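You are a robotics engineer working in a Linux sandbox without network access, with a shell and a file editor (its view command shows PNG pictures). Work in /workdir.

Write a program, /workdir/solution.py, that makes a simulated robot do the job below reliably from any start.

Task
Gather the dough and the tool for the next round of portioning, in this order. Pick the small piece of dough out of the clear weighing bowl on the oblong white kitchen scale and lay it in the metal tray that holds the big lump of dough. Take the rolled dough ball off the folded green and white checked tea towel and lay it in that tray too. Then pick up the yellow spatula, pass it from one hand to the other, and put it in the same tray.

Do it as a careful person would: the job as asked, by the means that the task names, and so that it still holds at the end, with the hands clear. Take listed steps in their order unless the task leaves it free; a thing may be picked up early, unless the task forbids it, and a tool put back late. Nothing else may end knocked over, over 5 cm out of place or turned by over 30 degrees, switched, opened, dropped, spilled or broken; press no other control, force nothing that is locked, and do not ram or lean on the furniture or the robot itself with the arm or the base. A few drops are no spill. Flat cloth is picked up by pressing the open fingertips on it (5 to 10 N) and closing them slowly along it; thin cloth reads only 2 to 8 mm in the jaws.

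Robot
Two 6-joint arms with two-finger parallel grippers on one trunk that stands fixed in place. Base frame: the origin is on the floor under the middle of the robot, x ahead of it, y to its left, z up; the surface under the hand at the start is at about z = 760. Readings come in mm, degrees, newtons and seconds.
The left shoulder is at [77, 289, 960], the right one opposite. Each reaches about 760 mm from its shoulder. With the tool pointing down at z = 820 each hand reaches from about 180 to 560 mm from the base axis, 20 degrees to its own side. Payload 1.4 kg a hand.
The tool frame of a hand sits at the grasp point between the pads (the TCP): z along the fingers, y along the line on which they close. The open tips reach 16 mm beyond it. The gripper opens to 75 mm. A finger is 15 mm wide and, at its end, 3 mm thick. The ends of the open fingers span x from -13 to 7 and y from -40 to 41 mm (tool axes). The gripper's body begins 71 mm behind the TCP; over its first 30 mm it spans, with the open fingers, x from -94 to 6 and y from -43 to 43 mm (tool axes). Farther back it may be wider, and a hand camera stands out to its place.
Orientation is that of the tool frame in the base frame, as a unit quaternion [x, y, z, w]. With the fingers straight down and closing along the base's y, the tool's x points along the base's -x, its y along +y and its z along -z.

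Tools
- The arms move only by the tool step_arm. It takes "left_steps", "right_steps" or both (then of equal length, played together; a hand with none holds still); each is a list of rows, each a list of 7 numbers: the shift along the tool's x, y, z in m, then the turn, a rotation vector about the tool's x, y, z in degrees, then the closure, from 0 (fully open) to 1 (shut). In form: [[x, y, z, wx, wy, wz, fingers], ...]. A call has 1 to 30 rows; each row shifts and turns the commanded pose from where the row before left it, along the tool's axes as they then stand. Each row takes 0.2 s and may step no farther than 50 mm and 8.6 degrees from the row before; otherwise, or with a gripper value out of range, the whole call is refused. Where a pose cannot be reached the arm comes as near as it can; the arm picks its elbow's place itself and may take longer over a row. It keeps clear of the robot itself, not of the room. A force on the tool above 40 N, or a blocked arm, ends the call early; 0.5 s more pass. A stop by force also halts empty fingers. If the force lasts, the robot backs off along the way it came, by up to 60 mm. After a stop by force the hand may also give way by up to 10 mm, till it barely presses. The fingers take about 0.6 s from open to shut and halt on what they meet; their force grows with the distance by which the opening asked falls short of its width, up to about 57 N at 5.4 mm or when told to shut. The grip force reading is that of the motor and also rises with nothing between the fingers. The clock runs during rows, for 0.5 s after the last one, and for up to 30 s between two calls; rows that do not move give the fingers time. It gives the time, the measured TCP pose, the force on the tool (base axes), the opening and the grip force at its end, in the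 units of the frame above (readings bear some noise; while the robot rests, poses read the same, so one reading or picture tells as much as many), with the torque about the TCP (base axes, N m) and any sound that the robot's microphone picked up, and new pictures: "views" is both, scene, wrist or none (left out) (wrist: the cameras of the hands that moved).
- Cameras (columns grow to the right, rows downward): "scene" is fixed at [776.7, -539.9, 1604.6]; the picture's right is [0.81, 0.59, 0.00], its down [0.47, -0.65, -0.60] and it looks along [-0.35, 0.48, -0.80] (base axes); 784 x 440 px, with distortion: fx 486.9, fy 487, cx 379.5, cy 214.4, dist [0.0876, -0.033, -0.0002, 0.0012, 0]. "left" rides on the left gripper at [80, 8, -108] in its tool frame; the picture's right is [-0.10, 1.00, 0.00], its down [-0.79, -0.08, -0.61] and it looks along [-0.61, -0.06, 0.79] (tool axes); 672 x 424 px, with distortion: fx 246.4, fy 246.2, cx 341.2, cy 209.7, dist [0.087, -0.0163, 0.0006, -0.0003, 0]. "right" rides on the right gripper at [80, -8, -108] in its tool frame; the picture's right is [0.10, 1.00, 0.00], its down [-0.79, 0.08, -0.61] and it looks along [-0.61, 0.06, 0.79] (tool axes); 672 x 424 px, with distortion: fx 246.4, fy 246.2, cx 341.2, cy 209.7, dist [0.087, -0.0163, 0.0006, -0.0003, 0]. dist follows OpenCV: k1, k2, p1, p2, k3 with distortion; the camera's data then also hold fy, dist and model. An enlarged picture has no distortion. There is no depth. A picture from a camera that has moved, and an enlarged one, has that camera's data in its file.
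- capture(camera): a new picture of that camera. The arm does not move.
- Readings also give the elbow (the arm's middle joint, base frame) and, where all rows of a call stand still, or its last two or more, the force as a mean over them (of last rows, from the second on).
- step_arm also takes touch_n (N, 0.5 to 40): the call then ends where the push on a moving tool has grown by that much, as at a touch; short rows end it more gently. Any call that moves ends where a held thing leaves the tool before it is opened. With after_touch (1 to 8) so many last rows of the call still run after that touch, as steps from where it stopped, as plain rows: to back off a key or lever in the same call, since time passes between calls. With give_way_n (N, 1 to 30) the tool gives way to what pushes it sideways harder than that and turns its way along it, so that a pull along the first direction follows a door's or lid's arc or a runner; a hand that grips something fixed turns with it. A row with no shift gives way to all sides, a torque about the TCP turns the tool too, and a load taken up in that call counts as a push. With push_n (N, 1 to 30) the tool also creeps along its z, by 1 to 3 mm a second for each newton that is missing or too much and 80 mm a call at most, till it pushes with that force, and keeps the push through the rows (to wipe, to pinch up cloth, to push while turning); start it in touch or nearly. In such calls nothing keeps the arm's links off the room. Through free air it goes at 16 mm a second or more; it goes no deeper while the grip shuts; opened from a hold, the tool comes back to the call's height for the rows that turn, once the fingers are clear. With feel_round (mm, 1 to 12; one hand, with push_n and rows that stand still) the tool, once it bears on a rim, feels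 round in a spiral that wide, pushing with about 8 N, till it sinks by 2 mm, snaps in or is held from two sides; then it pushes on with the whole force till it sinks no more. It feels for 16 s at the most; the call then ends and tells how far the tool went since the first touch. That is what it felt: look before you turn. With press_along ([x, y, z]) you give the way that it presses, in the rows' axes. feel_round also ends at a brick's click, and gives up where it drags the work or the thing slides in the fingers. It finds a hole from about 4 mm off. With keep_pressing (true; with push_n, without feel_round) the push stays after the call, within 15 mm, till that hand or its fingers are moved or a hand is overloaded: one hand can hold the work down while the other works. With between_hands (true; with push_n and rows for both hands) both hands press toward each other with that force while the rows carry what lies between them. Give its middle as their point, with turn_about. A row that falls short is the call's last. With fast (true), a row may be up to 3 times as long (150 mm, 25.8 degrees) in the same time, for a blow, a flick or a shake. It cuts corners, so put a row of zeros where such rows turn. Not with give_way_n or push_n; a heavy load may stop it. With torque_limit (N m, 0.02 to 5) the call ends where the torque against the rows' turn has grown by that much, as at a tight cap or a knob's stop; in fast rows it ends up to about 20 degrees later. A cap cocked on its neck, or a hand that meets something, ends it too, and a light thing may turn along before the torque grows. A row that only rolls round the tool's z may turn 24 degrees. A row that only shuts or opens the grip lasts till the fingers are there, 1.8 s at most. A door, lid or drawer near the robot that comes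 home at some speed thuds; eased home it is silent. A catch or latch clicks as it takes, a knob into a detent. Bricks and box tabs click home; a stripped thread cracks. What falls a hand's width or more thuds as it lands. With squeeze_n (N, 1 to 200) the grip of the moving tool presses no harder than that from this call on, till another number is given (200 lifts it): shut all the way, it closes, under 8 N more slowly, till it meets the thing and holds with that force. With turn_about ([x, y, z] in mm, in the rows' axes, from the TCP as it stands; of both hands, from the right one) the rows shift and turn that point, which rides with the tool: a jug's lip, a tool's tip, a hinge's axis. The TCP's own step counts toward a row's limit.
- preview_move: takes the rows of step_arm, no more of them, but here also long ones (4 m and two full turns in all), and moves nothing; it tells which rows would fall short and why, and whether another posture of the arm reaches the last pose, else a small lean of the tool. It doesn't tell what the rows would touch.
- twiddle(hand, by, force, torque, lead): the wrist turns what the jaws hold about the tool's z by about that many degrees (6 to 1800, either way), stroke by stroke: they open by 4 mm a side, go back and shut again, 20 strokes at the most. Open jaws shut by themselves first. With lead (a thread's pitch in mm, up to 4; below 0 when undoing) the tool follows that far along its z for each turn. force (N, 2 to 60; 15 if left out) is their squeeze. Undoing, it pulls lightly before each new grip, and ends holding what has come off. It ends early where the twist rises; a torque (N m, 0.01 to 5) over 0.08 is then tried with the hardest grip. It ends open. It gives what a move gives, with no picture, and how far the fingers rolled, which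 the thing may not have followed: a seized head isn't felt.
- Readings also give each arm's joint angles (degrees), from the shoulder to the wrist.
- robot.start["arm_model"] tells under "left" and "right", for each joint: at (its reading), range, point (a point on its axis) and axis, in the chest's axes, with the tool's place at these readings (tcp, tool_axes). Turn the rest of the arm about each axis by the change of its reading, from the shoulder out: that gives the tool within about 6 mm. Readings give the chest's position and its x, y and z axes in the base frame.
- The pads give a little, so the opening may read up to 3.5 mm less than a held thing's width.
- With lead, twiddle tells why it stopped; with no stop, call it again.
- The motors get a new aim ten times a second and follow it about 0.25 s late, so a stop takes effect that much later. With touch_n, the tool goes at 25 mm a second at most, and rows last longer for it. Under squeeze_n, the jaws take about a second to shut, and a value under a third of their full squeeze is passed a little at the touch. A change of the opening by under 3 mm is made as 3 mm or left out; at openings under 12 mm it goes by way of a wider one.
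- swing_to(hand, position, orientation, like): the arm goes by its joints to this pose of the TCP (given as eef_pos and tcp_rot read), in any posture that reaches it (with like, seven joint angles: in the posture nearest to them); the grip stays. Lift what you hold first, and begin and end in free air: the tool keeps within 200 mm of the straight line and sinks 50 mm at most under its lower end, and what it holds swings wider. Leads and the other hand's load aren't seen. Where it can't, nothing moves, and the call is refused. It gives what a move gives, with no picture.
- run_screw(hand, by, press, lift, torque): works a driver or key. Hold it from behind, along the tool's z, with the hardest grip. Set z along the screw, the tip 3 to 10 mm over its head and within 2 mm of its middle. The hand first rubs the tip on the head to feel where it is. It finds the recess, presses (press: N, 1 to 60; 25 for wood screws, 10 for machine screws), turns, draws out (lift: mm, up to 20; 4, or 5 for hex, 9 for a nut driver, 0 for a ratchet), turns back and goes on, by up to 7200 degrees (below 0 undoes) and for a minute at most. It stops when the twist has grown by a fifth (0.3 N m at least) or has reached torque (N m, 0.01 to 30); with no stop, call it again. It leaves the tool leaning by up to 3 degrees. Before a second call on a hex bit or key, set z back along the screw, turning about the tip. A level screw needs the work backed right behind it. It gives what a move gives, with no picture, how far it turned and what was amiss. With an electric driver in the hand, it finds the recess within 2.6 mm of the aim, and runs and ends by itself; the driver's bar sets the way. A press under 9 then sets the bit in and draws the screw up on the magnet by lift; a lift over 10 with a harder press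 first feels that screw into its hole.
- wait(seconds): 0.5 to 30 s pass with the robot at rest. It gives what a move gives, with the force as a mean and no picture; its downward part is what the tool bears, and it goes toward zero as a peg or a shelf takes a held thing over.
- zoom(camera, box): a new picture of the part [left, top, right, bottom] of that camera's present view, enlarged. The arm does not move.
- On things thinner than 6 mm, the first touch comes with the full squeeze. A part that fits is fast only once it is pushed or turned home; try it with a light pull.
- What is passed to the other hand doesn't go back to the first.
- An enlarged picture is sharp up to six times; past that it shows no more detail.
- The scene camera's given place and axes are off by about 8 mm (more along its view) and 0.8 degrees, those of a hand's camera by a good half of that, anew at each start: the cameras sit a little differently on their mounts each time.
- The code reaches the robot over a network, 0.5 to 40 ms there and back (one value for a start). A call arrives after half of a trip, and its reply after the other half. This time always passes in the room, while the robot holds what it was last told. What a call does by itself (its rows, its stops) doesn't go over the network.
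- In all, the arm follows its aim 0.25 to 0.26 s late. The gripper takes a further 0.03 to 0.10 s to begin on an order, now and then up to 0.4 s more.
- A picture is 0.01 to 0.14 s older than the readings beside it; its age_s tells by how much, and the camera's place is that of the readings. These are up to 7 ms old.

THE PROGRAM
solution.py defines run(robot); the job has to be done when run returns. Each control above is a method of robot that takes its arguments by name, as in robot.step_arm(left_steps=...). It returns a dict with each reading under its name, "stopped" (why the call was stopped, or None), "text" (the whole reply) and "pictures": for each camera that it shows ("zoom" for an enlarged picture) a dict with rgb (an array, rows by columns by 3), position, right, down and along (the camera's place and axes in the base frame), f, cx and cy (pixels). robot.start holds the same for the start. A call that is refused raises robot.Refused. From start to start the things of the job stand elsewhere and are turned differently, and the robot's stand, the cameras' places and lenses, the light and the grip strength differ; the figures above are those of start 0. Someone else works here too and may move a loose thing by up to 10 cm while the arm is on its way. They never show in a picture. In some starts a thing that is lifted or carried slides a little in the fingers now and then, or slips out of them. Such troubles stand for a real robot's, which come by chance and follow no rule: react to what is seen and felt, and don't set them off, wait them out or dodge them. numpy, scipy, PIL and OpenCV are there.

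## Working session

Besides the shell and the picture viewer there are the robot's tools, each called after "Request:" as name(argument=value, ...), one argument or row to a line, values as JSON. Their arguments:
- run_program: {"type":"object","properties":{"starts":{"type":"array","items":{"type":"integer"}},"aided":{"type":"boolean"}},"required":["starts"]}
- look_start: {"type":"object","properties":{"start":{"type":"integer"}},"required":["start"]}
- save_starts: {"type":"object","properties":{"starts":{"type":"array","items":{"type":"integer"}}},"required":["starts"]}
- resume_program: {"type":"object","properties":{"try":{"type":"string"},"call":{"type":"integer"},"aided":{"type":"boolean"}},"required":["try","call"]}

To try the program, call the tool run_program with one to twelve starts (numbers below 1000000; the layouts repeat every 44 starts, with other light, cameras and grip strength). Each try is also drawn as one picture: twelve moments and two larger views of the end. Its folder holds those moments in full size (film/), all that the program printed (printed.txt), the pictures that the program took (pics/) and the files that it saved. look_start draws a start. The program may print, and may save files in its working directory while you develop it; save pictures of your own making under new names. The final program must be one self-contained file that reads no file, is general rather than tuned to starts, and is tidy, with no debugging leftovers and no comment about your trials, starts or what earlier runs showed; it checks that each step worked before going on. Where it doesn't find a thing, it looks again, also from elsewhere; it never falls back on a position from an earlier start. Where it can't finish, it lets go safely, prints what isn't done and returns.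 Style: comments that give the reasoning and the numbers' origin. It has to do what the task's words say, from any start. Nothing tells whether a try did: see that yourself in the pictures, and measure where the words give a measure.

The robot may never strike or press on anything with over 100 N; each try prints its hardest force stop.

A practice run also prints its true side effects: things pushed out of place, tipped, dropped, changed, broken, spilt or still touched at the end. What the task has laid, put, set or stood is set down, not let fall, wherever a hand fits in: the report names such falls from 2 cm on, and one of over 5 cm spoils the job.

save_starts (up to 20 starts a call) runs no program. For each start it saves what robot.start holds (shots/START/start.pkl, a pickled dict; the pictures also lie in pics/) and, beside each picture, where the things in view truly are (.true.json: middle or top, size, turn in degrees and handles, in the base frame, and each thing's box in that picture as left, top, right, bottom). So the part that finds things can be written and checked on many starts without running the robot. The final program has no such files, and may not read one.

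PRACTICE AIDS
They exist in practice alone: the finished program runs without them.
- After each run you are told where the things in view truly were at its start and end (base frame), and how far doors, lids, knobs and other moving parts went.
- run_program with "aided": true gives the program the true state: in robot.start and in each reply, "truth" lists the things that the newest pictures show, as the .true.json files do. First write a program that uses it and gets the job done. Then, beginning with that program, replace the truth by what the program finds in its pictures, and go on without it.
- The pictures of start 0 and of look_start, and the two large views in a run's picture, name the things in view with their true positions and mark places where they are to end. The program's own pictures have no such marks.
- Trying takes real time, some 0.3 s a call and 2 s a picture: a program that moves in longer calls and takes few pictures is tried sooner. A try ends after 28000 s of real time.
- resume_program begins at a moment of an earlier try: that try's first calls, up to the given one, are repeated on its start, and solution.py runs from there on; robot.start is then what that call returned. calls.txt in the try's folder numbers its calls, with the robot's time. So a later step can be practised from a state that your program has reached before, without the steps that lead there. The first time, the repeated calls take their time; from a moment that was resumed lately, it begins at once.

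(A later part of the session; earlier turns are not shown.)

```bash
cd /workdir; cat src/i_job.py
```

```text
# ---------------------------------------------------------------- the steps of the job

ATTEMPTS = 8


class Thing:
    """Something to be laid in the work tray. Subclasses say how it is seen, gripped and laid."""

    def __init__(self, bench, name):
        self.bench, self.room, self.name = bench, bench.room, name
        self.arm = None                # the arm that last gripped it
        self.lost, self.done = False, False

    @property
    def held(self):
        return self.arm is not None and self.arm.load is not None

    def deliver(self):
        """Do the step, and after a mishap take it up again from wherever the thing now is."""
        for attempt in range(ATTEMPTS):
            try:
                if attempt:
                    self.bench.withdraw()
                if self.held:
                    self.check_grip()
                else:
                    self.pick_up()
                self.lay_down()
                self.done = True
                return
            except Trouble as trouble:
                print(f"{self.name}: {trouble}")
        if self.held:
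            self.put_aside()
        raise Trouble(f"{self.name} didn't get into the tray in {ATTEMPTS} attempts")

    def check_grip(self):
        if not self.follow_grip():
            self.note_release()
            self.arm.load, self.lost = None, True
            raise Trouble(f"it isn't in the {self.arm.hand} hand any more")

    def find(self):
        """Look where it was, and then from elsewhere."""
        for view in self.bench.look_round(self.place):
            if self.spot(view, anywhere=True):
                self.lost = False
                return
        raise Trouble("it is nowhere to be seen")

    def veil(self):
        """Points round it, if it has to be seen through the bowl."""
        return None

    def approach(self, arm, aim, opening):
        """Come to 28 mm over the pose aim(), the nearest from which the fingers hide nothing.

        Each look on the way down makes the aim better, and the bowl's rim spoils some.
        """
        first = self.place
        self.bench.move(arm, arm.above(aim(), 110))
        for height in (65, 28, 28):
            self.spot(self.bench.eyes.take(arm.hand, veil=self.veil()))
            if np.linalg.norm(self.place - first) > 20:
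                raise Trouble("it has been moved")
            if height < 65 and arm.opening > opening + 3:
                arm.open(opening)
            if arm.miss(arm.above(aim(), height)) > 6:
                arm.go(arm.above(aim(), height), pace=12)

    def place_in(self, tray):
        """The hand's pose for laying it down in a tray."""
        cost, pose = self.plan_place(tray)
        if cost > 25:
            raise Trouble("there is no free place for it within reach")
        return pose

    def put_in_tray(self):
        """Carry it over the tray, see that the tray is still there, and lay it down."""
        bench, arm = self.bench, self.arm
        for _ in range(3):
            bench.move(arm, arm.above(self.place_in(bench.tray), 40))
            if not bench.tray_has_moved([bench.eyes.look("scene")]):
                break
        self.check_grip()
        self.set_down(self.place_in(bench.tray))

    def put_aside(self):
        """On giving up: lay it on a tray's worth of bare table in front of the robot."""
        pose = self.place_in(Tray(np.array([300.0, 150 * SIDE[self.arm.hand], 0]), []))
        self.bench.move(self.arm, self.arm.above(pose, 40))
        self.set_down(pose)

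    def set_down(self, pose):
        """Lower it, open just enough, and draw the fingers out along themselves before they rise."""
        arm = self.arm
        arm.settle(pose, within=3)
        self.note_release()
        arm.open(arm.opening + 14)
        arm.go(backed(arm.pose, 25), pace=10)
        arm.go(arm.shifted(arm.pose, 45 * Z), pace=20)
        arm.open()


class Bowl:
    """The weighing bowl. It is slid nearer if the piece is out of reach, and back afterwards."""

    def __init__(self, bench, lie):
        self.bench, self.room = bench, bench.room
        self.touched = False           # till then, wherever it stands is its place
        self.note(lie)

    @property
    def arm(self):
        return self.bench.arms["left" if self.room.scale[1] > 0 else "right"]

    def note(self, lie):
        self.room.bowl = lie
        self.room.scale = self.room.scale if self.touched else lie
        self.room.redraw()

    def holds(self, point):
        return point[2] > SCALE + 5 and BOWL.share(*own_plane(self.room.bowl, point)) < 0.9

    def is_at(self, lie):
        return np.linalg.norm(self.room.bowl[:2] - lie[:2]) < 12 and abs(self.room.bowl - lie)[2] < 9

    def inspect(self):
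        """Find its rim again, if need be with a hand: from high up, lest small errors distort it."""
        bench, guess = self.bench, self.room.bowl
        lie, score = BOWL.follow([bench.overview()], guess, 60)
        if score < 0.35:
            view = bench.look_at(self.arm, np.r_[guess[:2], BOWL.level], 110, 290)
            lie, score = BOWL.follow([view], guess, 60)
        if score > 0.35:
            self.note(lie)

    def slide(self, goal):
        """Bring it to a lie in strokes. Half the usual squeeze is plenty for its 2 N of friction."""
        arm, self.touched = self.arm, True
        for _ in range(5):
            if self.is_at(goal):
                return
            grip, way = plan_stroke(arm, self.room, goal)
            start = level_pose(self.room.bowl, 0)
            self.bench.move(arm, backed(chained(start, grip), 45))
            arm.open(RIM_OPENING)
            arm.settle(chained(start, grip), within=4)
            arm.set_fingers(0, squeeze_n=25)
            grip = chained(undone(start), arm.pose)
            for lie in way:
                arm.go(chained(level_pose(lie, 0), grip), pace=10)
            arm.open(RIM_OPENING)
            arm.go(backed(arm.pose, 45), pace=15)
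            self.note(way[-1])
            self.inspect()
        if not self.is_at(goal):
            raise Trouble("the bowl doesn't follow the hand")


class Dough(Thing):
    """A piece or a ball of dough."""

    def __init__(self, bench, name, place, bowl):
        super().__init__(bench, name)
        self.place, self.bowl, self.mark = place, bowl, None
        self.radius, self.focus = 13.0, np.zeros(3)
        # Dough yields under 1 N, the least squeeze there is, so it is gripped by width instead.
        self.dent = 4.5
        self.rivals = []               # other dough that it must not be mistaken for
        self.keep_free = None          # points of the tray that are kept for something else
        self.held_at = None

    def spot(self, view, anywhere=False):
        """Take in a view of it, if it shows near where it was."""
        calibration = self.bench.calibration
        found = [(np.linalg.norm(middle - self.place), blob, middle)
                 for blob, middle in self.bench.loose_dough(view)
                 if all(blob.miss(rival.place) > 15 for rival in self.rivals)]
        distance, blob, middle = min(found, key=lambda f: f[0], default=(np.inf, None, None))
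        if distance > (300 if anywhere else 130):
            return False
        if view.camera == "scene" or not self.shows_whole(blob):       # good for a rough place
            if self.mark is None or blob.miss(self.place) > 20:
                self.place = middle
            return True
        if self.mark is not None and blob not in view.paired.values():
            calibration.sight(view, {self.mark: blob})
        if blob not in view.paired.values():
            self.unmark()
            calibration.sight(view, {calibration.add_mark(blob, middle[2], 2.5): blob})
        self.mark = next(mark for mark, spot in view.paired.items() if spot is blob)
        self.place = calibration.marks[self.mark].copy()
        return True

    def veil(self):
        return self.place + block(*[(-23, 23)] * 3) if self.bowl.holds(self.place) else None

    def shows_whole(self, blob):
        """Whether nothing cuts a blob of it, as far as its size is known."""
        away = self.place - blob.view.pose[0]
        across = np.linalg.norm(np.cross(self.focus, unit(away)))
        size = np.sqrt(self.radius * np.hypot(self.radius, across)) / np.linalg.norm(away)
        return blob.whole and (self.mark is None or 0.86 < blob.radius / size < 1.16)

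    def unmark(self):
        if self.mark is not None:
            self.bench.calibration.forget(self.mark)
        self.mark = None

    def best_plan(self):
        """The cost of the whole step with the better arm, that arm, its grip and its opening."""
        plans = []
        for arm in self.bench.arms.values():
            cost, pose, opening = plan_dough_grip(arm, self.room, self.place, self.radius, self.focus)
            cost += plan_dough_place(arm, self.room, self.bench.tray, PAD, self.keep_free)[0]
            plans.append((cost, arm, pose, opening))
        return min(plans, key=lambda plan: plan[0])

    def inspect(self):
        """Look at it for its place and shape, from high enough to see over the bowl's rim."""
        arm = self.best_plan()[1]
        self.unmark()
        for height in (250, 290, 200):
            view = self.bench.look_at(arm, self.place, 70, height, self.veil())
            if self.spot(view) and self.mark in view.paired:
                self.radius, self.focus = view.paired[self.mark].spheroid(self.place[2])
                return
        self.lost = True
        raise Trouble("it doesn't show where it was")

    def bring_near(self):
        """Slide the bowl, if that makes the grip clearly easier."""
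        arm, before, shape = self.bowl.arm, self.room.bowl, (self.place, self.radius, self.focus)
        direct = plan_dough_grip(arm, self.room, *shape)[0]
        if direct > 4.5 and (plan := plan_bowl_turn(arm, self.room, *shape))[0] + 2 < direct:
            self.unmark()
            self.bowl.slide(plan[1])
            self.place = placed(motion_between(before, self.room.bowl), self.place[None])[0]
            self.inspect()

    def chord(self, direction):
        """Its thickness through the middle."""
        along = (direction @ self.focus) ** 2 / (self.radius ** 2 + self.focus @ self.focus)
        return 2 * self.radius / np.sqrt(1 - along)

    def pick_up(self):
        if self.lost:
            self.find()
        if self.bowl.holds(self.place):
            self.bowl.inspect()
        self.inspect()
        if self.bowl.holds(self.place):
            self.bring_near()
            self.bowl.touched = True
        cost, arm, pose, opening = self.best_plan()
        if cost > 30:
            raise Trouble("no hand can get at it")
        offset = pose[0] - self.place
        self.approach(arm, lambda: (self.place + offset, pose[1]), opening)
        arm.settle(arm.shifted((self.place + offset, pose[1])))
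        self.held_at = (self.place - arm.pose[0]) @ arm.pose[1] * [1, 0, 1]
        self.unmark()
        # Held askew, it may turn between the pads and get narrower. The fingers close in the
        # least steps they can make, since a quick squeeze dents it deeper than they end up.
        chord = self.chord(pose[1][:, 1])
        for width in np.arange(1.5 * self.radius + 0.25 * chord - self.dent, chord + 3, 3.5)[::-1]:
            arm.set_fingers(width)
        self.dent = min(self.dent + 1, 7)      # should it be needed again, then a little firmer
        self.arm, arm.load = arm, self.held_at + block(*[(-14, 14)] * 3)
        arm.go(arm.above(arm.pose, 45), pace=10)
        self.check_grip()

    def follow_grip(self):
        """Whether the hand's camera shows it between the fingertips; notes where it has slid to."""
        view = self.bench.eyes.take(self.arm.hand)
        view.pose = self.bench.calibration.mounted(self.arm.hand)
        for blob in view.spots:
            origin, ray = view.pose[0], view.pose[1] @ blob.ray
            distance = (self.held_at - origin) @ ray
            if blob.kind == "dough" and blob.miss(self.held_at) < 12 and 9 < blob.radius * distance < 18:
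                self.held_at = (origin + distance * ray) * [1, 0, 1]
        return view.sample(view.dough, self.held_at + 5 * CIRCLE).mean() > 0.6

    def note_release(self):
        self.place = placed(self.arm.pose, self.held_at[None])[0]
        self.place[2] = self.room.level(self.place) + DOUGH_MIDDLE

    def plan_place(self, tray):
        return plan_dough_place(self.arm, self.room, tray, self.held_at, self.keep_free)

    def lay_down(self):
        bench, arm = self.bench, self.arm
        self.put_in_tray()
        if not self.spot(bench.eyes.look(arm.hand)):
            self.find()
        if not bench.tray.holds(self.place):
            raise Trouble("it isn't in the tray")
        bench.tray.filled |= np.linalg.norm(bench.tray.cells() - self.place, axis=1) < 17
        self.room.redraw()


class Spatula(Thing):
    """The spatula, which goes from one hand to the other on its way."""
    SQUEEZE = 35.0                     # it is hard, and must not swing when held off its middle
    WIDTHS = (6, 16)                   # the handle's 11.6 mm, less the pads' give
    # The doubt in its pose when it lies, when it may lean on something, and when it is held.
    LYING, LEANING, HELD = (1, 1, 10, 15, 15, 2.5), (8, 8, 20, 30, 30, 12), (4, 8, 4, 7, 5, 6)

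    def __init__(self, bench, pose):
        super().__init__(bench, "the spatula")
        self.lying, self.grip, self.passed = pose, None, False

    @property
    def pose(self):
        return chained(self.arm.pose, undone(self.grip)) if self.held else self.lying

    @property
    def place(self):
        return self.pose[0]

    def fitted(self, views, guess, play):
        """Its pose near a guess, or None if the views don't bear that out."""
        outlines = []
        for view in views:
            origin, rot = chained(undone(guess), view.pose)
            outlines.append((view, yellow_outline(view, lambda r: off_spatula(origin, r @ rot.T) < 30)))
        if sum(len(rays) for _, rays in outlines) < 60:
            return None
        pose, share = fit_spatula(outlines, guess, np.array(play))
        return pose if share > 0.7 else None

    def spot(self, view, anywhere=False):
        pose = None if anywhere else self.fitted([view], self.lying, self.LYING)
        pose = pose or find_spatula(view) or find_spatula(view, play=self.LEANING)
        self.lying = pose or self.lying
        return pose is not None

    def givings(self, givers):
        """The ways of taking it up, as (cost, arm, the other arm, grip); by the blade is better."""
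        return [(cost + 0.025 * along, arm, self.bench.other(arm), grip)
                for arm in givers for along in (BY_BLADE, BY_RING) for yaw in (0, 180)
                for cost, grip in [plan_spatula_grip(arm, self.room, self.lying, along, yaw)]]

    def best_plan(self):
        """The arm that is to take it up, and its grip. Once passed, it stays with the taker."""
        beds = spatula_beds(self.room, self.bench.tray)
        if not self.passed:
            return plan_pass(self.room, beds, self.givings(self.bench.arms.values()))[:2]
        cost, grip = min([(cost + plan_spatula_place(arm, self.room, beds, grip)[0], grip)
                          for cost, arm, _, grip in self.givings([self.arm]) if grip],
                         key=lambda plan: plan[0], default=(np.inf, None))
        if cost > 30:
            raise Trouble(f"it is out of the {self.arm.hand} hand's reach")
        return self.arm, grip

    def bed(self):
        """The points of the tray that it will need, if things stay as they are."""
        beds = spatula_beds(self.room, self.bench.tray)
        giver, _, taking, _ = plan_pass(self.room, beds, self.givings(self.bench.arms.values()))
        pose = plan_spatula_place(self.bench.other(giver), self.room, beds, taking)[1]
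        return placed(chained(pose, undone(taking)), SPATULA)

    def hold(self, arm, grip):
        self.arm, self.grip, arm.load = arm, grip, placed(undone(grip), SPATULA)

    def clamps(self, arm):
        """Shut the fingers, or keep them shut, and tell whether they stop on the handle."""
        return self.WIDTHS[0] < arm.set_fingers(0, squeeze_n=self.SQUEEZE) < self.WIDTHS[1]

    def follow_grip(self):
        """Whether it is still in the fingers; notes how it now sits there."""
        if not self.clamps(self.arm):
            return False
        pose = self.fitted([self.bench.eyes.take(self.arm.hand)], self.pose, self.HELD)
        if pose is not None:
            self.hold(self.arm, chained(undone(pose), self.arm.pose))
        return True

    def note_release(self):
        self.lying = chained(self.arm.pose, undone(self.grip))

    def pick_up(self):
        self.find()
        arm, grip = self.best_plan()
        self.approach(arm, lambda: chained(self.lying, grip), HANDLE_OPENING)
        # The tips are aimed 2 mm into the table, which the soft arm turns into a light touch.
        arm.go(chained(self.lying, (grip[0] - 2 * Z, grip[1])), pace=6)
        if not self.clamps(arm):
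            raise Trouble(f"the {arm.hand} fingers missed the handle")
        self.hold(arm, grip)
        # An end that lies under the beam has 20 mm of headroom, so it is drawn out low.
        points = placed(self.lying, SPATULA)
        under = BEAM_FRONT + 12 - points[abs(points[:, 1]) < BEAM_END + 12, 0].min(initial=1e3)
        if under > 0:
            arm.go(arm.shifted(arm.pose, 8 * Z), pace=8)
            arm.go(arm.shifted(arm.pose, under * X), pace=10)
        arm.go(arm.shifted(arm.pose, 35 * Z), pace=10)
        self.check_grip()

    def hand_over(self):
        bench, giver, taker = self.bench, self.arm, self.bench.other(self.arm)
        _, _, taking, meeting = plan_pass(self.room, spatula_beds(self.room, bench.tray),
                                          [(0.0, giver, taker, self.grip)])
        bench.move(giver, chained(meeting, self.grip))
        self.check_grip()
        taker.open(HANDLE_OPENING)
        travel(taker, self.room, chained(self.pose, backed(taking, STANDOFF)))
        # Only the taker's own camera tells where the handle is from that hand's point of view.
        pose = self.pose
        for distance in (28, 16):
            pose = self.fitted([bench.eyes.take(taker.hand)], pose, self.HELD)
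            if pose is None:
                raise Trouble(f"the {taker.hand} hand doesn't see it")
            taker.settle(chained(pose, backed(taking, distance)), within=3)
        taker.settle(chained(pose, taking))
        if not self.clamps(taker):
            raise Trouble(f"the {taker.hand} fingers missed the handle")
        giver.open(HANDLE_OPENING)
        self.hold(taker, chained(undone(pose), taker.pose))
        self.passed = True
        giver.go(backed(giver.pose, STANDOFF), pace=15)
        bench.park(giver)
        self.check_grip()

    def plan_place(self, tray):
        return plan_spatula_place(self.arm, self.room, spatula_beds(self.room, tray), self.grip)

    def lay_down(self):
        bench = self.bench
        if not self.passed:
            self.hand_over()
        self.put_in_tray()
        self.find()
        if not bench.tray.holds(placed(self.lying, SPATULA)).all():
            raise Trouble("it isn't wholly in the tray")


def find_things(bench):
    """The piece, the ball and the spatula, from a survey of the table."""
    bench.survey()
    lie, place = bench.search("the bowl with the piece of dough", bench.find_bowl)
    bowl = Bowl(bench, lie)
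    piece = Dough(bench, "the piece of dough", place, bowl)
    ball = Dough(bench, "the dough ball", bench.search("the ball", bench.find_ball), bowl)
    spatula = Spatula(bench, bench.search("the spatula", lambda views: next(
        filter(None, map(find_spatula, views)), None)))
    piece.rivals, ball.rivals = [ball], [piece]
    piece.keep_free = ball.keep_free = spatula.bed()
    return piece, ball, spatula


def run(robot):
    bench, things = Bench(robot), ()
    try:
        things = find_things(bench)
        for thing in things:
            thing.deliver()
    except (Trouble, robot.Refused) as trouble:
        left = ", ".join(thing.name for thing in things if not thing.done) or "everything"
        print(f"Stopped: {trouble}. Still to be put in the tray: {left}.")
    try:
        bench.withdraw()
    except (Trouble, robot.Refused) as trouble:
        print(f"The hands may not be clear: {trouble}.")
```

```bash
cd /workdir; cat dev/wrap.py dev/exp3.py dev/show.py dev/build.py; ls runs/019_start7 runs/019_start7/film
```

```text
# ======== development only: logging and recording ========
import pickle as _pk, time as _tm, traceback as _tb, functools as _ft
np.set_printoptions(precision=1, suppress=True, linewidth=200)
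_LOG = open("log.txt", "w")
_N = [0]
_TRUTH = {}
_REC = []
def _log(*a):
    print(f"[{_N[0]}]", *a, file=_LOG, flush=True)
def _note(r):
    for t in r.get("truth") or []:
        if "centre" not in t: continue
        c = np.array(t["centre"], float); n = t["name"]
        if n in ("dough piece", "dough ball"):
            _TRUTH.setdefault("dough", {})[tuple(c.round())] = _N[0]
        else:
            _TRUTH[n] = t
class _Robot:
    def __init__(s, robot):
        s._r, s.start, s.Refused = robot, robot.start, robot.Refused
        _note(robot.start); _REC.append(("start", {}, robot.start))
    def __getattr__(s, name):
        f = getattr(s._r, name)
        def call(**k):
            r = f(**k); _N[0] += 1; _note(r); _REC.append((name, k, r))
            if name == "step_arm":
                h = "left" if "left_steps" in k else "right"
                _log("   step", h[0], len(k[h + "_steps"]), "rows ->", np.array(r[h + "_eef_pos"]), "F", np.array(r[h + "_force"]), "w", r[h + "_gripper_width"], "gf", r[h + "_grasp_force"],
                     r["stopped"] or "", *[f"{q}: {v}" for q, v in r.items() if "reach" in q or "sound" in q or "short" in q or "heard" in q])
            elif name == "capture":
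                _log("   capture", k["camera"])
            return r
        return call
def _near(p):
    d = _TRUTH.get("dough")
    if not d: return ""
    last = max(d.values()); c = np.array([k for k, v in d.items() if v == last])
    return "err %s" % (p - c[np.linalg.norm(c - p, axis=1).argmin()])
def _sp(pose):
    t = _TRUTH.get("spatula")
    s = "%s yaw %.1f x.z %.2f y.z %.2f" % (pose[0], atan2(-pose[1][1, 0], -pose[1][0, 0]), pose[1][2, 0], pose[1][2, 1])
    return s + (" err %s true yaw %s" % (pose[0] - t["centre"], t.get("yaw")) if t else "")
def _wrap(owner, name, after):
    f = getattr(owner, name) if not isinstance(owner, dict) else owner[name]
    @_ft.wraps(f)
    def g(*a, **k):
        t = _tm.process_time(); r = f(*a, **k)
        try: _log(name, after(r, *a, **k), "(%.1fs)" % (_tm.process_time() - t))
        except Exception as e: _log(name, "log error", repr(e))
        return r
    if isinstance(owner, dict): owner[name] = g
    else: setattr(owner, name, g)
def _desc(arm, pose):
    return "" if pose is None else "%s %s tilt %.0f q %s" % (arm.hand, pose[0], 90 - steepness(pose[1][:, 2]), arm.calibration.joints_for(arm.hand, pose).round())
_G = globals()
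_wrap(Eyes, "learn", lambda r, s, v: (v.camera, len(v.spots), len(v.paired), len(s.calibration.marks), [round(float(s.calibration.doubt(h)), 2) for h in SIDE]))
_wrap(Eyes, "look", lambda v, s, c, *a: (c, len(v.spots), len(v.paired)))
def _bowl():
    return [(t["name"], t["centre"], t.get("yaw")) for n, t in _TRUTH.items() if n != "dough" and "bowl" in n and "weigh" in n]
_wrap(Rim, "fit", lambda r, s, v, i, reach: "%s %s reach %s -> %s %.2f %s" % ("tray" if s is TRAY else "bowl", v[0].camera, reach, r[0], r[1], _bowl() if s is BOWL else ""))
_wrap(_G, "plan_stroke", lambda r, arm, room, goal: "%s from %s to %s goal %s" % (_desc(arm, chained(level_pose(room.bowl, 0), r[0])), room.bowl, r[1][-1], goal))
_wrap(_G, "plan_bowl_turn", lambda r, *a: "%.1f %s" % r)
_wrap(Dough, "spot", lambda r, s, v, **k: "%s %s %s mark %s used %s %s %s" % (s.name, v.camera, r, s.mark, s.mark in v.paired, s.place, _near(s.place)) + (" size %.1f slim %.2f" % (v.paired[s.mark].size(s.place[2]), v.paired[s.mark].slimness) if s.mark in v.paired else ""))
_wrap(Spatula, "spot", lambda r, s, v, **k: "%s %s %s" % (v.camera, r, _sp(s.lying)))
_wrap(Spatula, "fitted", lambda r, s, v, g, p: "%s " % v[0].camera + ("None" if r is None else "%s change %s %s" % (_sp(r), chained(undone(g), r)[0], Rotation.from_matrix(g[1].T @ r[1]).as_rotvec(degrees=True))))
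_wrap(Arm, "settle", lambda r, s, p, **k: "%s miss %s rot %s" % (s.hand, s.pose[0] - p[0], Rotation.from_matrix(s.pose[1] @ p[1].T).as_rotvec(degrees=True)))
_wrap(Arm, "go", lambda r, s, p, *a, **k: "      miss %s" % (s.pose[0] - p[0]))
_wrap(Dough, "follow_grip", lambda r, s: "%s %s" % (r, s.held_at))
_wrap(Spatula, "follow_grip", lambda r, s: "%s grip %s %s" % (r, s.grip[0], s.grip[1][:, 2] * 57))
_wrap(_G, "travel", lambda r, arm, room, goal: "%s miss %s" % (_desc(arm, goal), arm.pose[0] - goal[0]))
_wrap(_G, "plan_dough_grip", lambda r, arm, room, m, ra, ax, mo=None: "%.1f (moved)" % r[0] if mo else "%.1f %s radius %.1f focus %s" % (r[0], _desc(arm, r[1]), ra, ax) + (" crowd %.1f open %.0f" % (room.crowding(r[1], r[2]), r[2]) if r[1] else ""))
_wrap(_G, "plan_dough_place", lambda r, arm, room, t, h, k: "%.1f %s held %s" % (r[0], _desc(arm, r[1]), h))
_wrap(_G, "plan_pass", lambda r, *a: "%s give %s take %s meet %s" % (r[0].hand, r[1][0], r[2][0], r[3][0]))
_wrap(Thing, "deliver", lambda r, s: s.name + " done")
_wrap(Bench, "withdraw", lambda r, s: "")
_run = run
def run(robot):
    try:
        _run(_Robot(robot))
    except Exception:
        print(_tb.format_exc()[-900:]); _log(_tb.format_exc())
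    _log("cpu", _tm.process_time())
    _pk.dump(_REC, open("rec.pkl", "wb"))

def _run(robot):
    bench = Bench(robot); piece, ball, spatula = find_things(bench)
    try:
        piece.deliver()
        piece.bowl.inspect(); piece.bowl.slide(bench.room.scale)
    except Trouble as t: print(t)
    bench.withdraw()
import sys,re
# show.py run from to [all] : compact log
run=sys.argv[1]; a,b=int(sys.argv[2]),int(sys.argv[3]); full=len(sys.argv)>4
for l in open(f'/workdir/runs/{run}/log.txt'):
    m=re.match(r'\[(\d+)\] (.*)',l)
    if not m: print(l.rstrip()); continue
    n,t=int(m.group(1)),m.group(2)
    if not a<=n<=b: continue
    t=re.sub(r' \(0\.\ds\)$','',t); t=re.sub(r'\s+',' ',t).strip().replace('[ ','[').replace('the piece of dough','piece').replace('the dough ball','ball')
    if t.startswith('capture') or (not full and (t.startswith(('go miss','look','learn')) or (t.startswith('step') and re.search(r'gf [-\d.]+$',t)))): continue
    print(n,t[:210])
import glob,sys
txt=''.join(open(f).read() for f in sorted(glob.glob('/workdir/src/*.py')))
open('/workdir/dev/core.py','w').write(txt)
if len(sys.argv)>1:
    open('/workdir/solution.py','w').write(txt+(open('/workdir/dev/wrap.py').read() if sys.argv[1]=='dev' else ''))
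runs/019_start7:
calls.txt
film
film.png
log.txt
pics
printed.txt
rec.pkl
solution.py

runs/019_start7/film:
00_0s.png
01_23s.png
02_61s.png
03_93s.png
04_116s.png
05_139s.png
06_176s.png
07_207s.png
08_255s.png
09_335s.png
10_382s.png
11_469s.png
```

```bash
cd /workdir; python dev/show.py 019_start7 0 400 | grep -v "(moved)\|plan_dough_place\|grip inf\|223. -463\|tray scene" | head -120; cat runs/019_start7/printed.txt
```

```text
1 travel left [223. 463. 1020.] tilt 0 q [45. 1. 92. 85. -0. -0.] miss [0.1 0.7 -2.4]
4 travel left [485. 186.1 970. ] tilt 10 q [-15. 41. 46. 79. 0. 0.] miss [-0.2 -0.4 2. ]
6 travel left [412.4 4.3 940. ] tilt 25 q [-42. 30. 72. 55. 16. 47.] miss [-2. -0.5 0.7]
8 travel left [538.2 341.8 940. ] tilt 18 q [7. 50. 38. 79. -15. -47.] miss [1.3 0.4 0. ]
10 travel left [223. 463. 1020.] tilt 0 q [45. 2. 94. 88. -1. 2.] miss [-2. -0.2 -1.1]
11 travel right [371.1 11.1 970. ] tilt 10 q [45. 41. 46. 79. -0. 0.] miss [2.2 -0.3 1. ]
13 travel right [531.3 -80.2 940. ] tilt 25 q [23. 48. 41. 67. 16. 46.] miss [-3.1 -1. -6.8]
15 travel right [427.7 8.5 940. ] tilt 18 q [42. 50. 38. 79. -15. -47.] miss [0.8 0.8 2.1]
16 fit bowl scene reach 85 -> [729.7 -177.5 34. ] 0.59 [('weighing bowl', [722.0, -178.0, 833.0], -144.0)] (1.6s)
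16 plan_pass left give [1. -0. 12.5] take [52.5 -0. -8.6] meet [500. -60. 895.] (1.8s)
18 fit bowl scene reach 60 -> [728.7 -177.5 34. ] 0.59 [('weighing bowl', [722.0, -178.0, 833.0], -144.0)]
18 plan_dough_grip 14.5 right [742.3 -138.9 826.9] tilt 54 q [15. 71. 42. 12. -15. -38.] radius 13.0 focus [0. 0. 0.] crowd 0.0 open 40
19 travel right [620.2 -149.9 1010. ] tilt 40 q [15. 43. 45. 49. 3. 1.] miss [1.2 0.2 0.2]
20 spot piece right True mark 42 used True [745.5 -136.5 813.5] err [2.5 -0.5 1.5] size 14.6 slim 1.50
20 plan_dough_grip 18.7 right [738.1 -138.3 824.8] tilt 49 q [13. 76. 28. 23. -2. -17.] radius 12.0 focus [-12.8 -11.1 0. ] crowd 8.0 open 47
20 plan_bowl_turn 6.2 [699.2 -182.9 139. ] (4.2s)
20 plan_stroke right [607.4 -196.9 854.5] tilt 48 q [20. 56. 57. 54. -44. -100.] from [728.7 -177.5 34. ] to [699.2 -182.9 124. ] goal [699.2 -182.9 139. ]
21 travel right [590.8 -167.9 884.8] tilt 48 q [24. 55. 52. 65. -45. -106.] miss [-3.3 -1.2 -5. ]
24 settle right miss [-0.4 -2.4 -3. ] rot [-1. -0.4 0.1]
39 fit bowl scene reach 60 -> [759.2 -167.9 31.5] 0.39 [('weighing bowl', [788.0, -117.0, 822.0], -108.0)]
39 plan_stroke right [637.8 -191.5 855.3] tilt 43 q [3. 56. 55. 45. 42. 87.] from [759.2 -167.9 211.5] to [699.2 -182.9 139. ] goal [699.2 -182.9 139. ]
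41 travel right [627.1 -220.5 888.1] tilt 43 q [-0. 52. 55. 52. 43. 90.] miss [3.4 -0.9 0.9]
43 settle right miss [-2.5 -0.6 -1.1] rot [0.1 0.5 0. ]
59 fit bowl scene reach 60 -> [759.2 -167.9 31.5] 0.39 [('weighing bowl', [788.0, -117.0, 822.0], -108.0)]
59 plan_stroke right [637.8 -191.5 855.3] tilt 43 q [3. 56. 55. 45. 42. 86.] from [759.2 -167.9 211.5] to [699.2 -182.9 139. ] goal [699.2 -182.9 139. ]
61 travel right [627.1 -220.5 888.1] tilt 43 q [-0. 52. 55. 52. 43. 90.] miss [4.7 -1.1 1.6]
63 settle right miss [-2.8 -1.3 -1. ] rot [0.2 0.4 0.1]
79 fit bowl scene reach 60 -> [759.2 -167.9 31.5] 0.39 [('weighing bowl', [788.0, -117.0, 822.0], -108.0)]
79 plan_stroke right [637.8 -191.5 855.3] tilt 43 q [3. 56. 55. 45. 42. 86.] from [759.2 -167.9 211.5] to [699.2 -182.9 139. ] goal [699.2 -182.9 139. ]
81 travel right [627.1 -220.5 888.1] tilt 43 q [-0. 52. 55. 52. 43. 90.] miss [1.7 -0.1 1.7]
83 settle right miss [-3. 0. -2.3] rot [0.2 0.7 0.2]
99 fit bowl scene reach 60 -> [759.2 -167.9 31.5] 0.39 [('weighing bowl', [788.0, -117.0, 822.0], -108.0)]
99 plan_stroke right [637.8 -191.5 855.3] tilt 43 q [3. 56. 55. 45. 42. 86.] from [759.2 -167.9 211.5] to [699.2 -182.9 139. ] goal [699.2 -182.9 139. ]
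101 travel right [627.1 -220.5 888.1] tilt 43 q [-0. 52. 55. 52. 43. 90.] miss [2.9 -1.1 1.1]
103 settle right miss [-2.6 -1.5 0.8] rot [0.1 0.2 -0.1]
119 fit bowl scene reach 60 -> [759.2 -167.9 31.5] 0.39 [('weighing bowl', [788.0, -117.0, 822.0], -108.0)]
119 withdraw
120 fit bowl scene reach 60 -> [759.2 -167.9 31.5] 0.39 [('weighing bowl', [788.0, -117.0, 822.0], -108.0)]
120 plan_dough_grip 18.3 right [738. -141. 825.9] tilt 53 q [10. 71. 42. 12. 10. -12.] radius 12.0 focus [-12.8 -11.1 0. ] crowd 6.0 open 44
121 travel right [620.2 -149.9 1010. ] tilt 40 q [15. 43. 45. 49. 3. 1.] miss [2.5 0.8 3.4]
122 spot piece right False mark None used False [745.5 -136.5 813.5] err [-55.5 -79.5 27.5]
123 travel right [611.5 -202.8 1050. ] tilt 40 q [9. 40. 41. 57. 3. 1.] miss [-0.3 1.4 0.6]
124 spot piece right True mark 43 used True [826.9 -46.1 773.5] err [25.9 10.9 -12.5] size 9.6 slim 2.60
127 withdraw
129 travel left [621.9 38. 1010. ] tilt 50 q [-24. 52. 35. 45. -1. 2.] miss [-0.7 -1.8 -2.9]
130 spot piece left True mark 44 used True [822.1 -67.1 773.5] err [21.1 -10.1 -12.5] size 11.8 slim 2.07
133 travel left [223. 463. 1020.] tilt 0 q [44. 2. 94. 87. -1. 3.] miss [-0.7 -2. 1. ]
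133 withdraw
135 travel left [596.9 -10. 1010. ] tilt 50 q [-29. 52. 35. 45. -1. 2.] miss [-0.6 2.2 1.1]
136 spot piece left True mark 45 used True [825.5 -65. 773.5] err [24.5 -8. -12.5] size 13.0 slim 2.15
140 travel left [223. 463. 1020.] tilt 0 q [44. 2. 94. 87. -1. 3.] miss [-0.3 -2.9 1.2]
140 withdraw
141 travel left [621.9 38. 1010. ] tilt 50 q [-24. 52. 35. 45. -1. 2.] miss [-2. -0.9 3.1]
142 spot piece left True mark 46 used True [824.1 -69.6 773.5] err [23.1 -12.6 -12.5] size 11.4 slim 2.14
145 travel left [223. 463. 1020.] tilt 0 q [44. 2. 94. 87. -1. 3.] miss [-0.2 -1.8 -1.9]
145 withdraw
147 travel left [596.9 -10. 1010. ] tilt 50 q [-29. 52. 35. 45. -1. 2.] miss [-0.9 1.1 1.3]
148 spot piece left True mark 47 used True [822.8 -64.7 773.5] err [21.8 -7.7 -12.5] size 12.9 slim 2.08
152 travel left [223. 463. 1020.] tilt 0 q [44. 2. 94. 87. -1. 3.] miss [-2.1 -1.6 1.3]
152 withdraw
154 travel left [621.9 38. 1010. ] tilt 50 q [-24. 52. 35. 45. -1. 2.] miss [-0.9 0.1 1.5]
155 spot piece left True mark 48 used True [820.3 -66.6 773.5] err [19.3 -9.6 -12.5] size 11.3 slim 2.16
158 travel left [223. 463. 1020.] tilt 0 q [44. 2. 94. 87. -1. 3.] miss [-0.3 -0.2 -0.7]
158 withdraw
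160 travel left [596.9 -10. 1010. ] tilt 50 q [-29. 52. 35. 45. -1. 2.] miss [-0.2 -1.2 3.9]
161 spot piece left True mark 49 used True [824.1 -65.5 773.5] err [23.1 -8.5 -12.5] size 13.0 slim 2.11
165 travel left [223. 463. 1020.] tilt 0 q [44. 2. 94. 87. -1. 3.] miss [-0.6 -1. -0.7]
165 withdraw
165 cpu 41.211397771
the piece of dough: the bowl doesn't follow the hand
the piece of dough: no hand can get at it
the piece of dough: no hand can get at it
the piece of dough: no hand can get at it
the piece of dough: no hand can get at it
the piece of dough: no hand can get at it
the piece of dough: no hand can get at it
the piece of dough: no hand can get at it
the piece of dough didn't get into the tray in 8 attempts
```

View /workdir/runs/019_start7/film.png

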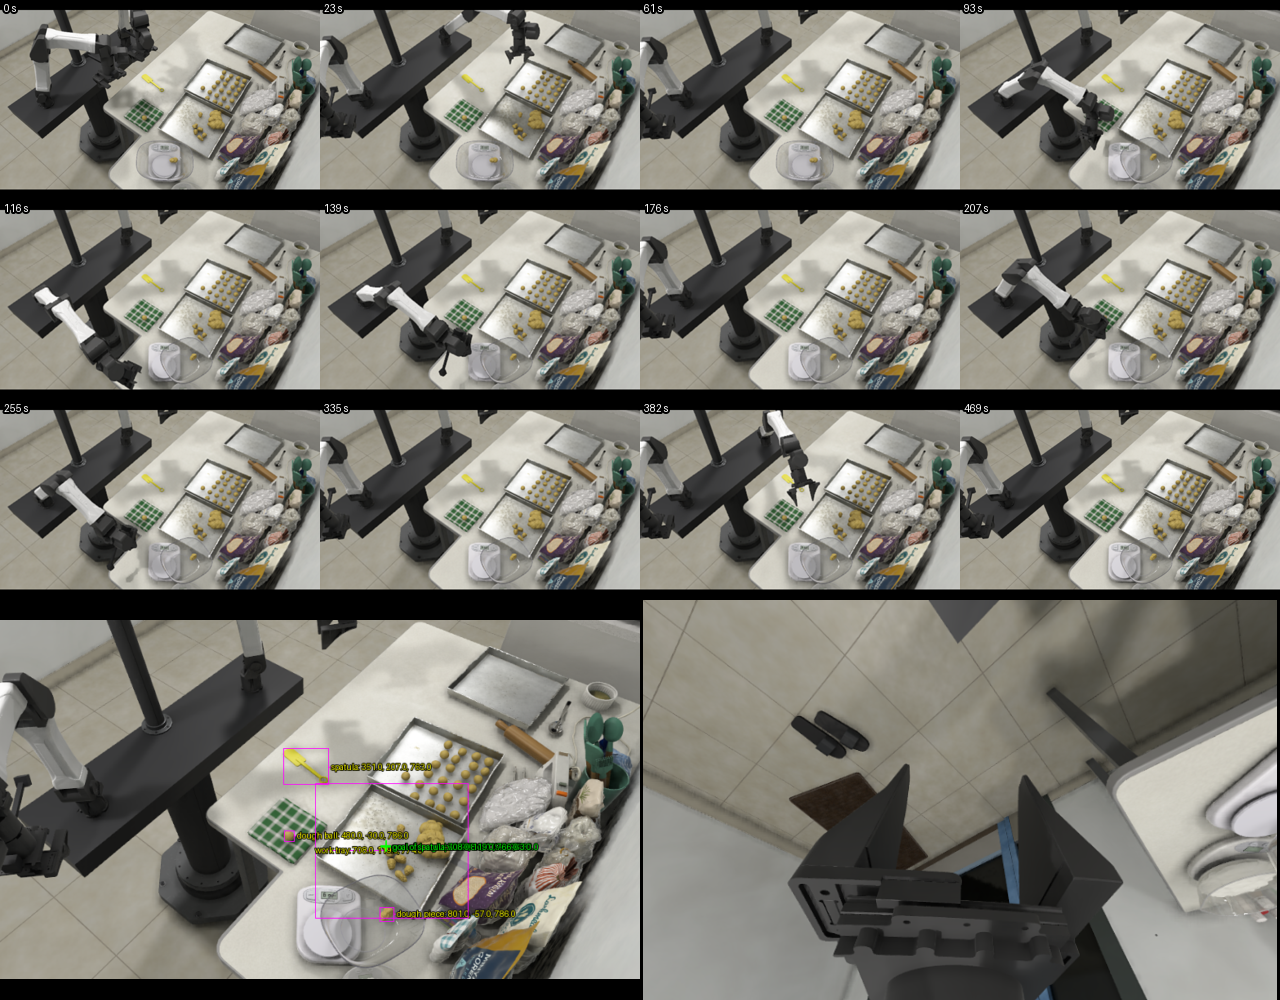

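```bash
cd /workdir; python dev/show.py 019_start7 20 40 all | grep -v "(moved)\|plan_dough_place\|grip inf\|tray scene"; echo; python dev/show.py 017_start7 15 60 all | grep -v "(moved)\|plan_dough_place\|grip inf\|tray scene" | head -70
```

```text
20 look ('right', 11, 0)
20 spot piece right True mark 42 used True [745.5 -136.5 813.5] err [2.5 -0.5 1.5] size 14.6 slim 1.50
20 plan_dough_grip 18.7 right [738.1 -138.3 824.8] tilt 49 q [13. 76. 28. 23. -2. -17.] radius 12.0 focus [-12.8 -11.1 0. ] crowd 8.0 open 47
20 plan_bowl_turn 6.2 [699.2 -182.9 139. ] (4.2s)
20 plan_stroke right [607.4 -196.9 854.5] tilt 48 q [20. 56. 57. 54. -44. -100.] from [728.7 -177.5 34. ] to [699.2 -182.9 124. ] goal [699.2 -182.9 139. ]
21 step r 27 rows -> [579.5 -166.1 877.3] F [0.6 -1.2 1. ] w 75.0 gf 0.1
21 go miss [-3.3 -1.2 -5. ]
21 travel right [590.8 -167.9 884.8] tilt 48 q [24. 55. 52. 65. -45. -106.] miss [-3.3 -1.2 -5. ]
22 step r 4 rows -> [579.5 -166.2 877.3] F [1.4 -1.2 1.3] w 35.9 gf 0.1
23 step r 14 rows -> [600.9 -192.9 858.6] F [-2.4 0.3 3. ] w 35.9 gf 0.2
23 go miss [0.9 1. 6.3]
24 step r 5 rows -> [599.4 -197.1 848.7] F [-2.8 -0.9 1.4] w 35.9 gf 0.0
24 go miss [-0.4 -2.4 -3. ]
24 settle right miss [-0.4 -2.4 -3. ] rot [-1. -0.4 0.1]
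25 step r 4 rows -> [598.3 -195.8 846.2] F [-4.8 -2.7 -0.3] w 0.0 gf 10.1
26 step r 6 rows -> [583.5 -197.8 844. ] F [9.1 5.4 -0.7] w 0.0 gf 9.8
26 go miss [0.2 -0.1 -1.5]
27 step r 6 rows -> [567.9 -201.1 842.7] F [4.9 2.4 -1.1] w 0.0 gf 9.9
27 go miss [-0.4 -0.4 -2.9]
28 step r 12 rows -> [580.8 -231.2 848.5] F [5.1 1.5 -0.2] w 0.0 gf 9.8
28 go miss [0.7 0.9 -0.1]
29 step r 12 rows -> [598.4 -261.2 849.7] F [5. 1.7 -1.3] w 0.0 gf 10.4
29 go miss [-0.1 -0.2 -2. ]
30 step r 11 rows -> [622.6 -283.7 855.5] F [-4.7 0.7 1.3] w 0.0 gf 9.6
30 go miss [-0.1 0.9 0.9]
31 step r 11 rows -> [649.4 -301.3 855.7] F [-5.6 0.2 0.5] w 0.0 gf 10.6
31 go miss [-1.6 -0.3 -0.8]
32 step r 11 rows -> [683.1 -311. 858.4] F [-4.1 1. 1. ] w 0.0 gf 9.4
32 go miss [0.9 -1.2 0. ]
33 step r 11 rows -> [712.1 -309.5 852.9] F [-11.3 1.5 -0.3] w 0.0 gf 10.0
33 go miss [-1.8 -0.5 -5.8]
34 step r 4 rows -> [709.9 -308.7 840.9] F [8. -1. -0.5] w 35.9 gf 0.1
35 step r 9 rows -> [682. -325.1 867.9] F [9.4 -2. -1.1] w 35.9 gf 0.1
35 go miss [0. 0.8 -3.2]
36 step r 7 rows -> [679.6 -322.9 909.3] F [2.3 -0.6 0.2] w 35.9 gf 0.0
36 go miss [-1.8 1.5 -3.6]
37 step r 26 rows -> [220.3 -471.4 1016.7] F [2.2 -1.4 1.7] w 35.9 gf 0.1
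37 go miss [2.2 -1.1 0.6]
37 travel right [223. -463. 1020.] tilt 0 q [-48. -0. 97. 82. 2. 4.] miss [2.2 -1.1 0.6]
38 step r 4 rows -> [219.4 -470.9 1017.2] F [1.8 -1. 0.7] w 75.0 gf 0.1
39 look ('scene', 45, 33)
39 fit bowl scene reach 60 -> [759.2 -167.9 31.5] 0.39 [('weighing bowl', [788.0, -117.0, 822.0], -108.0)]
39 plan_stroke right [637.8 -191.5 855.3] tilt 43 q [3. 56. 55. 45. 42. 87.] from [759.2 -167.9 211.5] to [699.2 -182.9 139. ] goal [699.2 -182.9 139. ]
40 step r 30 rows -> [593.8 -282.1 906.8] F [-10.2 1.9 -1.8] w 75.0 gf 0.1

15 step r 24 rows -> [435.5 14.4 955.1] F [5.6 2.9 1.6] w 75.0 gf 0.1
15 go miss [-0.1 -0.7 -2.3]
15 travel right [427.7 8.5 940. ] tilt 18 q [42. 50. 38. 79. -15. -47.] miss [-0.1 -0.7 -2.3]
16 learn ('right', 34, 24, 40, [0.95, 1.09])
16 learn ('right', 32, 23, 40, [0.95, 0.98])
16 learn ('right', 24, 14, 41, [0.94, 0.94])
16 learn ('right', 21, 14, 41, [0.94, 0.86])
16 fit bowl scene reach 85 -> [729.3 -176.9 34. ] 0.59 [('weighing bowl', [722.0, -178.0, 833.0], -144.0)] (1.6s)
16 plan_pass left give [1. -0. 12.5] take [52.5 -0. -8.6] meet [500. -60. 895.] (1.6s)
16 plan_dough_grip 12.9 right [742.4 -138.8 827.3] tilt 51 q [14. 73. 36. 18. -12. -37.] radius 13.0 focus [0. 0. 0.] crowd 0.0 open 40
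17 step r 17 rows -> [710.7 -123.7 939.3] F [-10.7 -2.1 -2.1] w 75.0 gf 0.0
17 go miss [0.5 2.3 0.6]
17 travel right [716.8 -124. 925. ] tilt 50 q [14. 64. 31. 32. 3. 1.] miss [0.5 2.3 0.6]
18 look ('right', 6, 0)
18 spot piece right True mark None used False [751.3 -136.9 813.5] err [8.3 -0.9 1.5]
19 step r 13 rows -> [571.6 -258.1 1057.1] F [2.7 1.4 0.7] w 75.0 gf 0.1
19 go miss [-0. -2. -2.5]
19 travel right [578. -254.7 1050. ] tilt 40 q [4. 26. 62. 49. 3. 2.] miss [-0. -2. -2.5]
20 look ('right', 8, 1)
21 step r 22 rows -> [217.4 -470.2 1016.5] F [3.1 -2.1 0.8] w 75.0 gf 0.0
21 go miss [0. 1.6 -1.2]
21 travel right [223. -463. 1020.] tilt 0 q [-49. -1. 97. 82. 3. 4.] miss [0. 1.6 -1.2]
22 look ('scene', 45, 32)
22 fit bowl right reach 45 -> [726.3 -222.9 142. ] 0.29 [('weighing bowl', [722.0, -178.0, 833.0], -144.0)]
22 fit bowl scene reach 45 -> [728.3 -176.9 34. ] 0.59 [('weighing bowl', [722.0, -178.0, 833.0], -144.0)]
22 plan_dough_grip 12.5 right [741.7 -137.6 826.9] tilt 54 q [16. 71. 41. 14. -19. -41.] radius 13.0 focus [0. 0. 0.] crowd 0.0 open 40
22 plan_bowl_turn 2.8 [698.8 -182.4 94. ] (2.9s)
22 plan_stroke right [607. -201.2 857.3] tilt 30 q [13. 48. 67. 45. -23. -90.] from [728.3 -176.9 34. ] to [698.8 -182.4 94. ] goal [698.8 -182.4 94. ]
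23 step r 25 rows -> [586.1 -186.1 900.7] F [-5.2 -3.1 -0.5] w 75.0 gf 0.0
23 go miss [1.8 -1.6 -0.1]
23 travel right [590.6 -185.4 896.1] tilt 30 q [15. 43. 66. 52. -23. -92.] miss [1.8 -1.6 -0.1]
24 step r 4 rows -> [587.3 -185.4 901.1] F [-4.2 -1.8 -1.4] w 35.9 gf 0.1
25 step r 14 rows -> [599. -203. 862.4] F [0.1 1. 1.4] w 35.9 gf 0.1
25 go miss [-2.3 -1.3 0.2]
25 settle right miss [-2.3 -1.3 0.2] rot [-0.2 0.2 -0.1]
26 step r 4 rows -> [618. -198.8 875.3] F [4.7 1.4 3.1] w 3.6 gf 27.8
27 step r 6 rows -> [606.3 -198.7 882.1] F [7. 1.8 -0.1] w 3.6 gf 26.1
27 go miss [2.9 1.8 7.5]
28 step r 7 rows -> [591.3 -204.6 880.6] F [6.4 1.6 0.4] w 3.6 gf 25.5
28 go miss [2.6 -1. 5.5]
29 step r 12 rows -> [599.5 -233.1 883.9] F [5.9 1.1 0.3] w 3.6 gf 25.7
29 go miss [1.6 -1.6 7.7]
30 step r 12 rows -> [615.7 -258.9 884.5] F [-5.6 -0.5 0.5] w 3.6 gf 26.2
30 go miss [1.7 -2.3 5.6]
31 step r 11 rows -> [635.8 -275.8 885.7] F [-7.8 0.1 -0.6] w 3.4 gf 25.9
31 go miss [0.8 0.1 6.2]
32 step r 11 rows -> [659.7 -288.3 885.7] F [-1.5 -0.1 -0.4] w 3.4 gf 25.5
32 go miss [0.7 0.9 5.7]
33 step r 4 rows -> [656.7 -288.4 882.1] F [-8.8 1.1 -0.7] w 35.5 gf 0.0
34 step r 9 rows -> [632.2 -296.5 918.5] F [8.1 -0.1 1.5] w 35.5 gf 0.0
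34 go miss [-1.5 0.7 0. ]
35 step r 10 rows -> [570.3 -258.6 1054.7] F [3. -0.4 0.3] w 35.5 gf 0.2
35 go miss [-1.1 -1.7 -4.5]
35 travel right [578. -254.7 1050. ] tilt 40 q [4. 26. 62. 48. 3. 1.] miss [-1.1 -1.7 -4.5]
36 look ('right', 7, 1)
37 step r 22 rows -> [214.3 -470.9 1017.9] F [1.7 -1.2 1.6] w 35.5 gf 0.0
37 go miss [-2.5 0.6 0.2]
37 travel right [223. -463. 1020.] tilt 0 q [-49. -1. 97. 82. 3. 4.] miss [-2.5 0.6 0.2]
38 step r 4 rows -> [214.2 -470.8 1017.8] F [3.2 -1.8 2.4] w 74.5 gf 0.1
39 look ('scene', 46, 32)
39 fit bowl right reach 45 -> [686.8 -174.4 101.5] 0.40 [('weighing bowl', [683.0, -178.0, 833.0], -74.0)]
39 fit bowl scene reach 45 -> [689.8 -180.4 105.5] 0.58 [('weighing bowl', [683.0, -178.0, 833.0], -74.0)]
39 plan_stroke right [598. -179.8 858.3] tilt 18 q [17. 47. 68. 44. 1. 87.] from [689.8 -180.4 105.5] to [698.8 -182.4 94. ] goal [698.8 -182.4 94. ]
40 step r 30 rows -> [557.3 -244.5 917.5] F [-6.2 -1.2 0.4] w 74.5 gf 0.2
41 step r 9 rows -> [580.8 -183. 907.1] F [-4.4 -1.8 0. ] w 74.5 gf 0.1
41 go miss [1.8 -0.8 2.4]
41 travel right [584.5 -183. 901.1] tilt 18 q [17. 42. 68. 49. 1. 87.] miss [1.8 -0.8 2.4]
42 step r 4 rows -> [582.2 -180.9 907.1] F [-0.7 -0.3 1.6] w 35.5 gf 0.1
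43 step r 15 rows -> [594.1 -179.5 866.4] F [-4.7 -1.1 -0.3] w 35.5 gf 0.1
43 go miss [1.2 -0.7 4.3]
```

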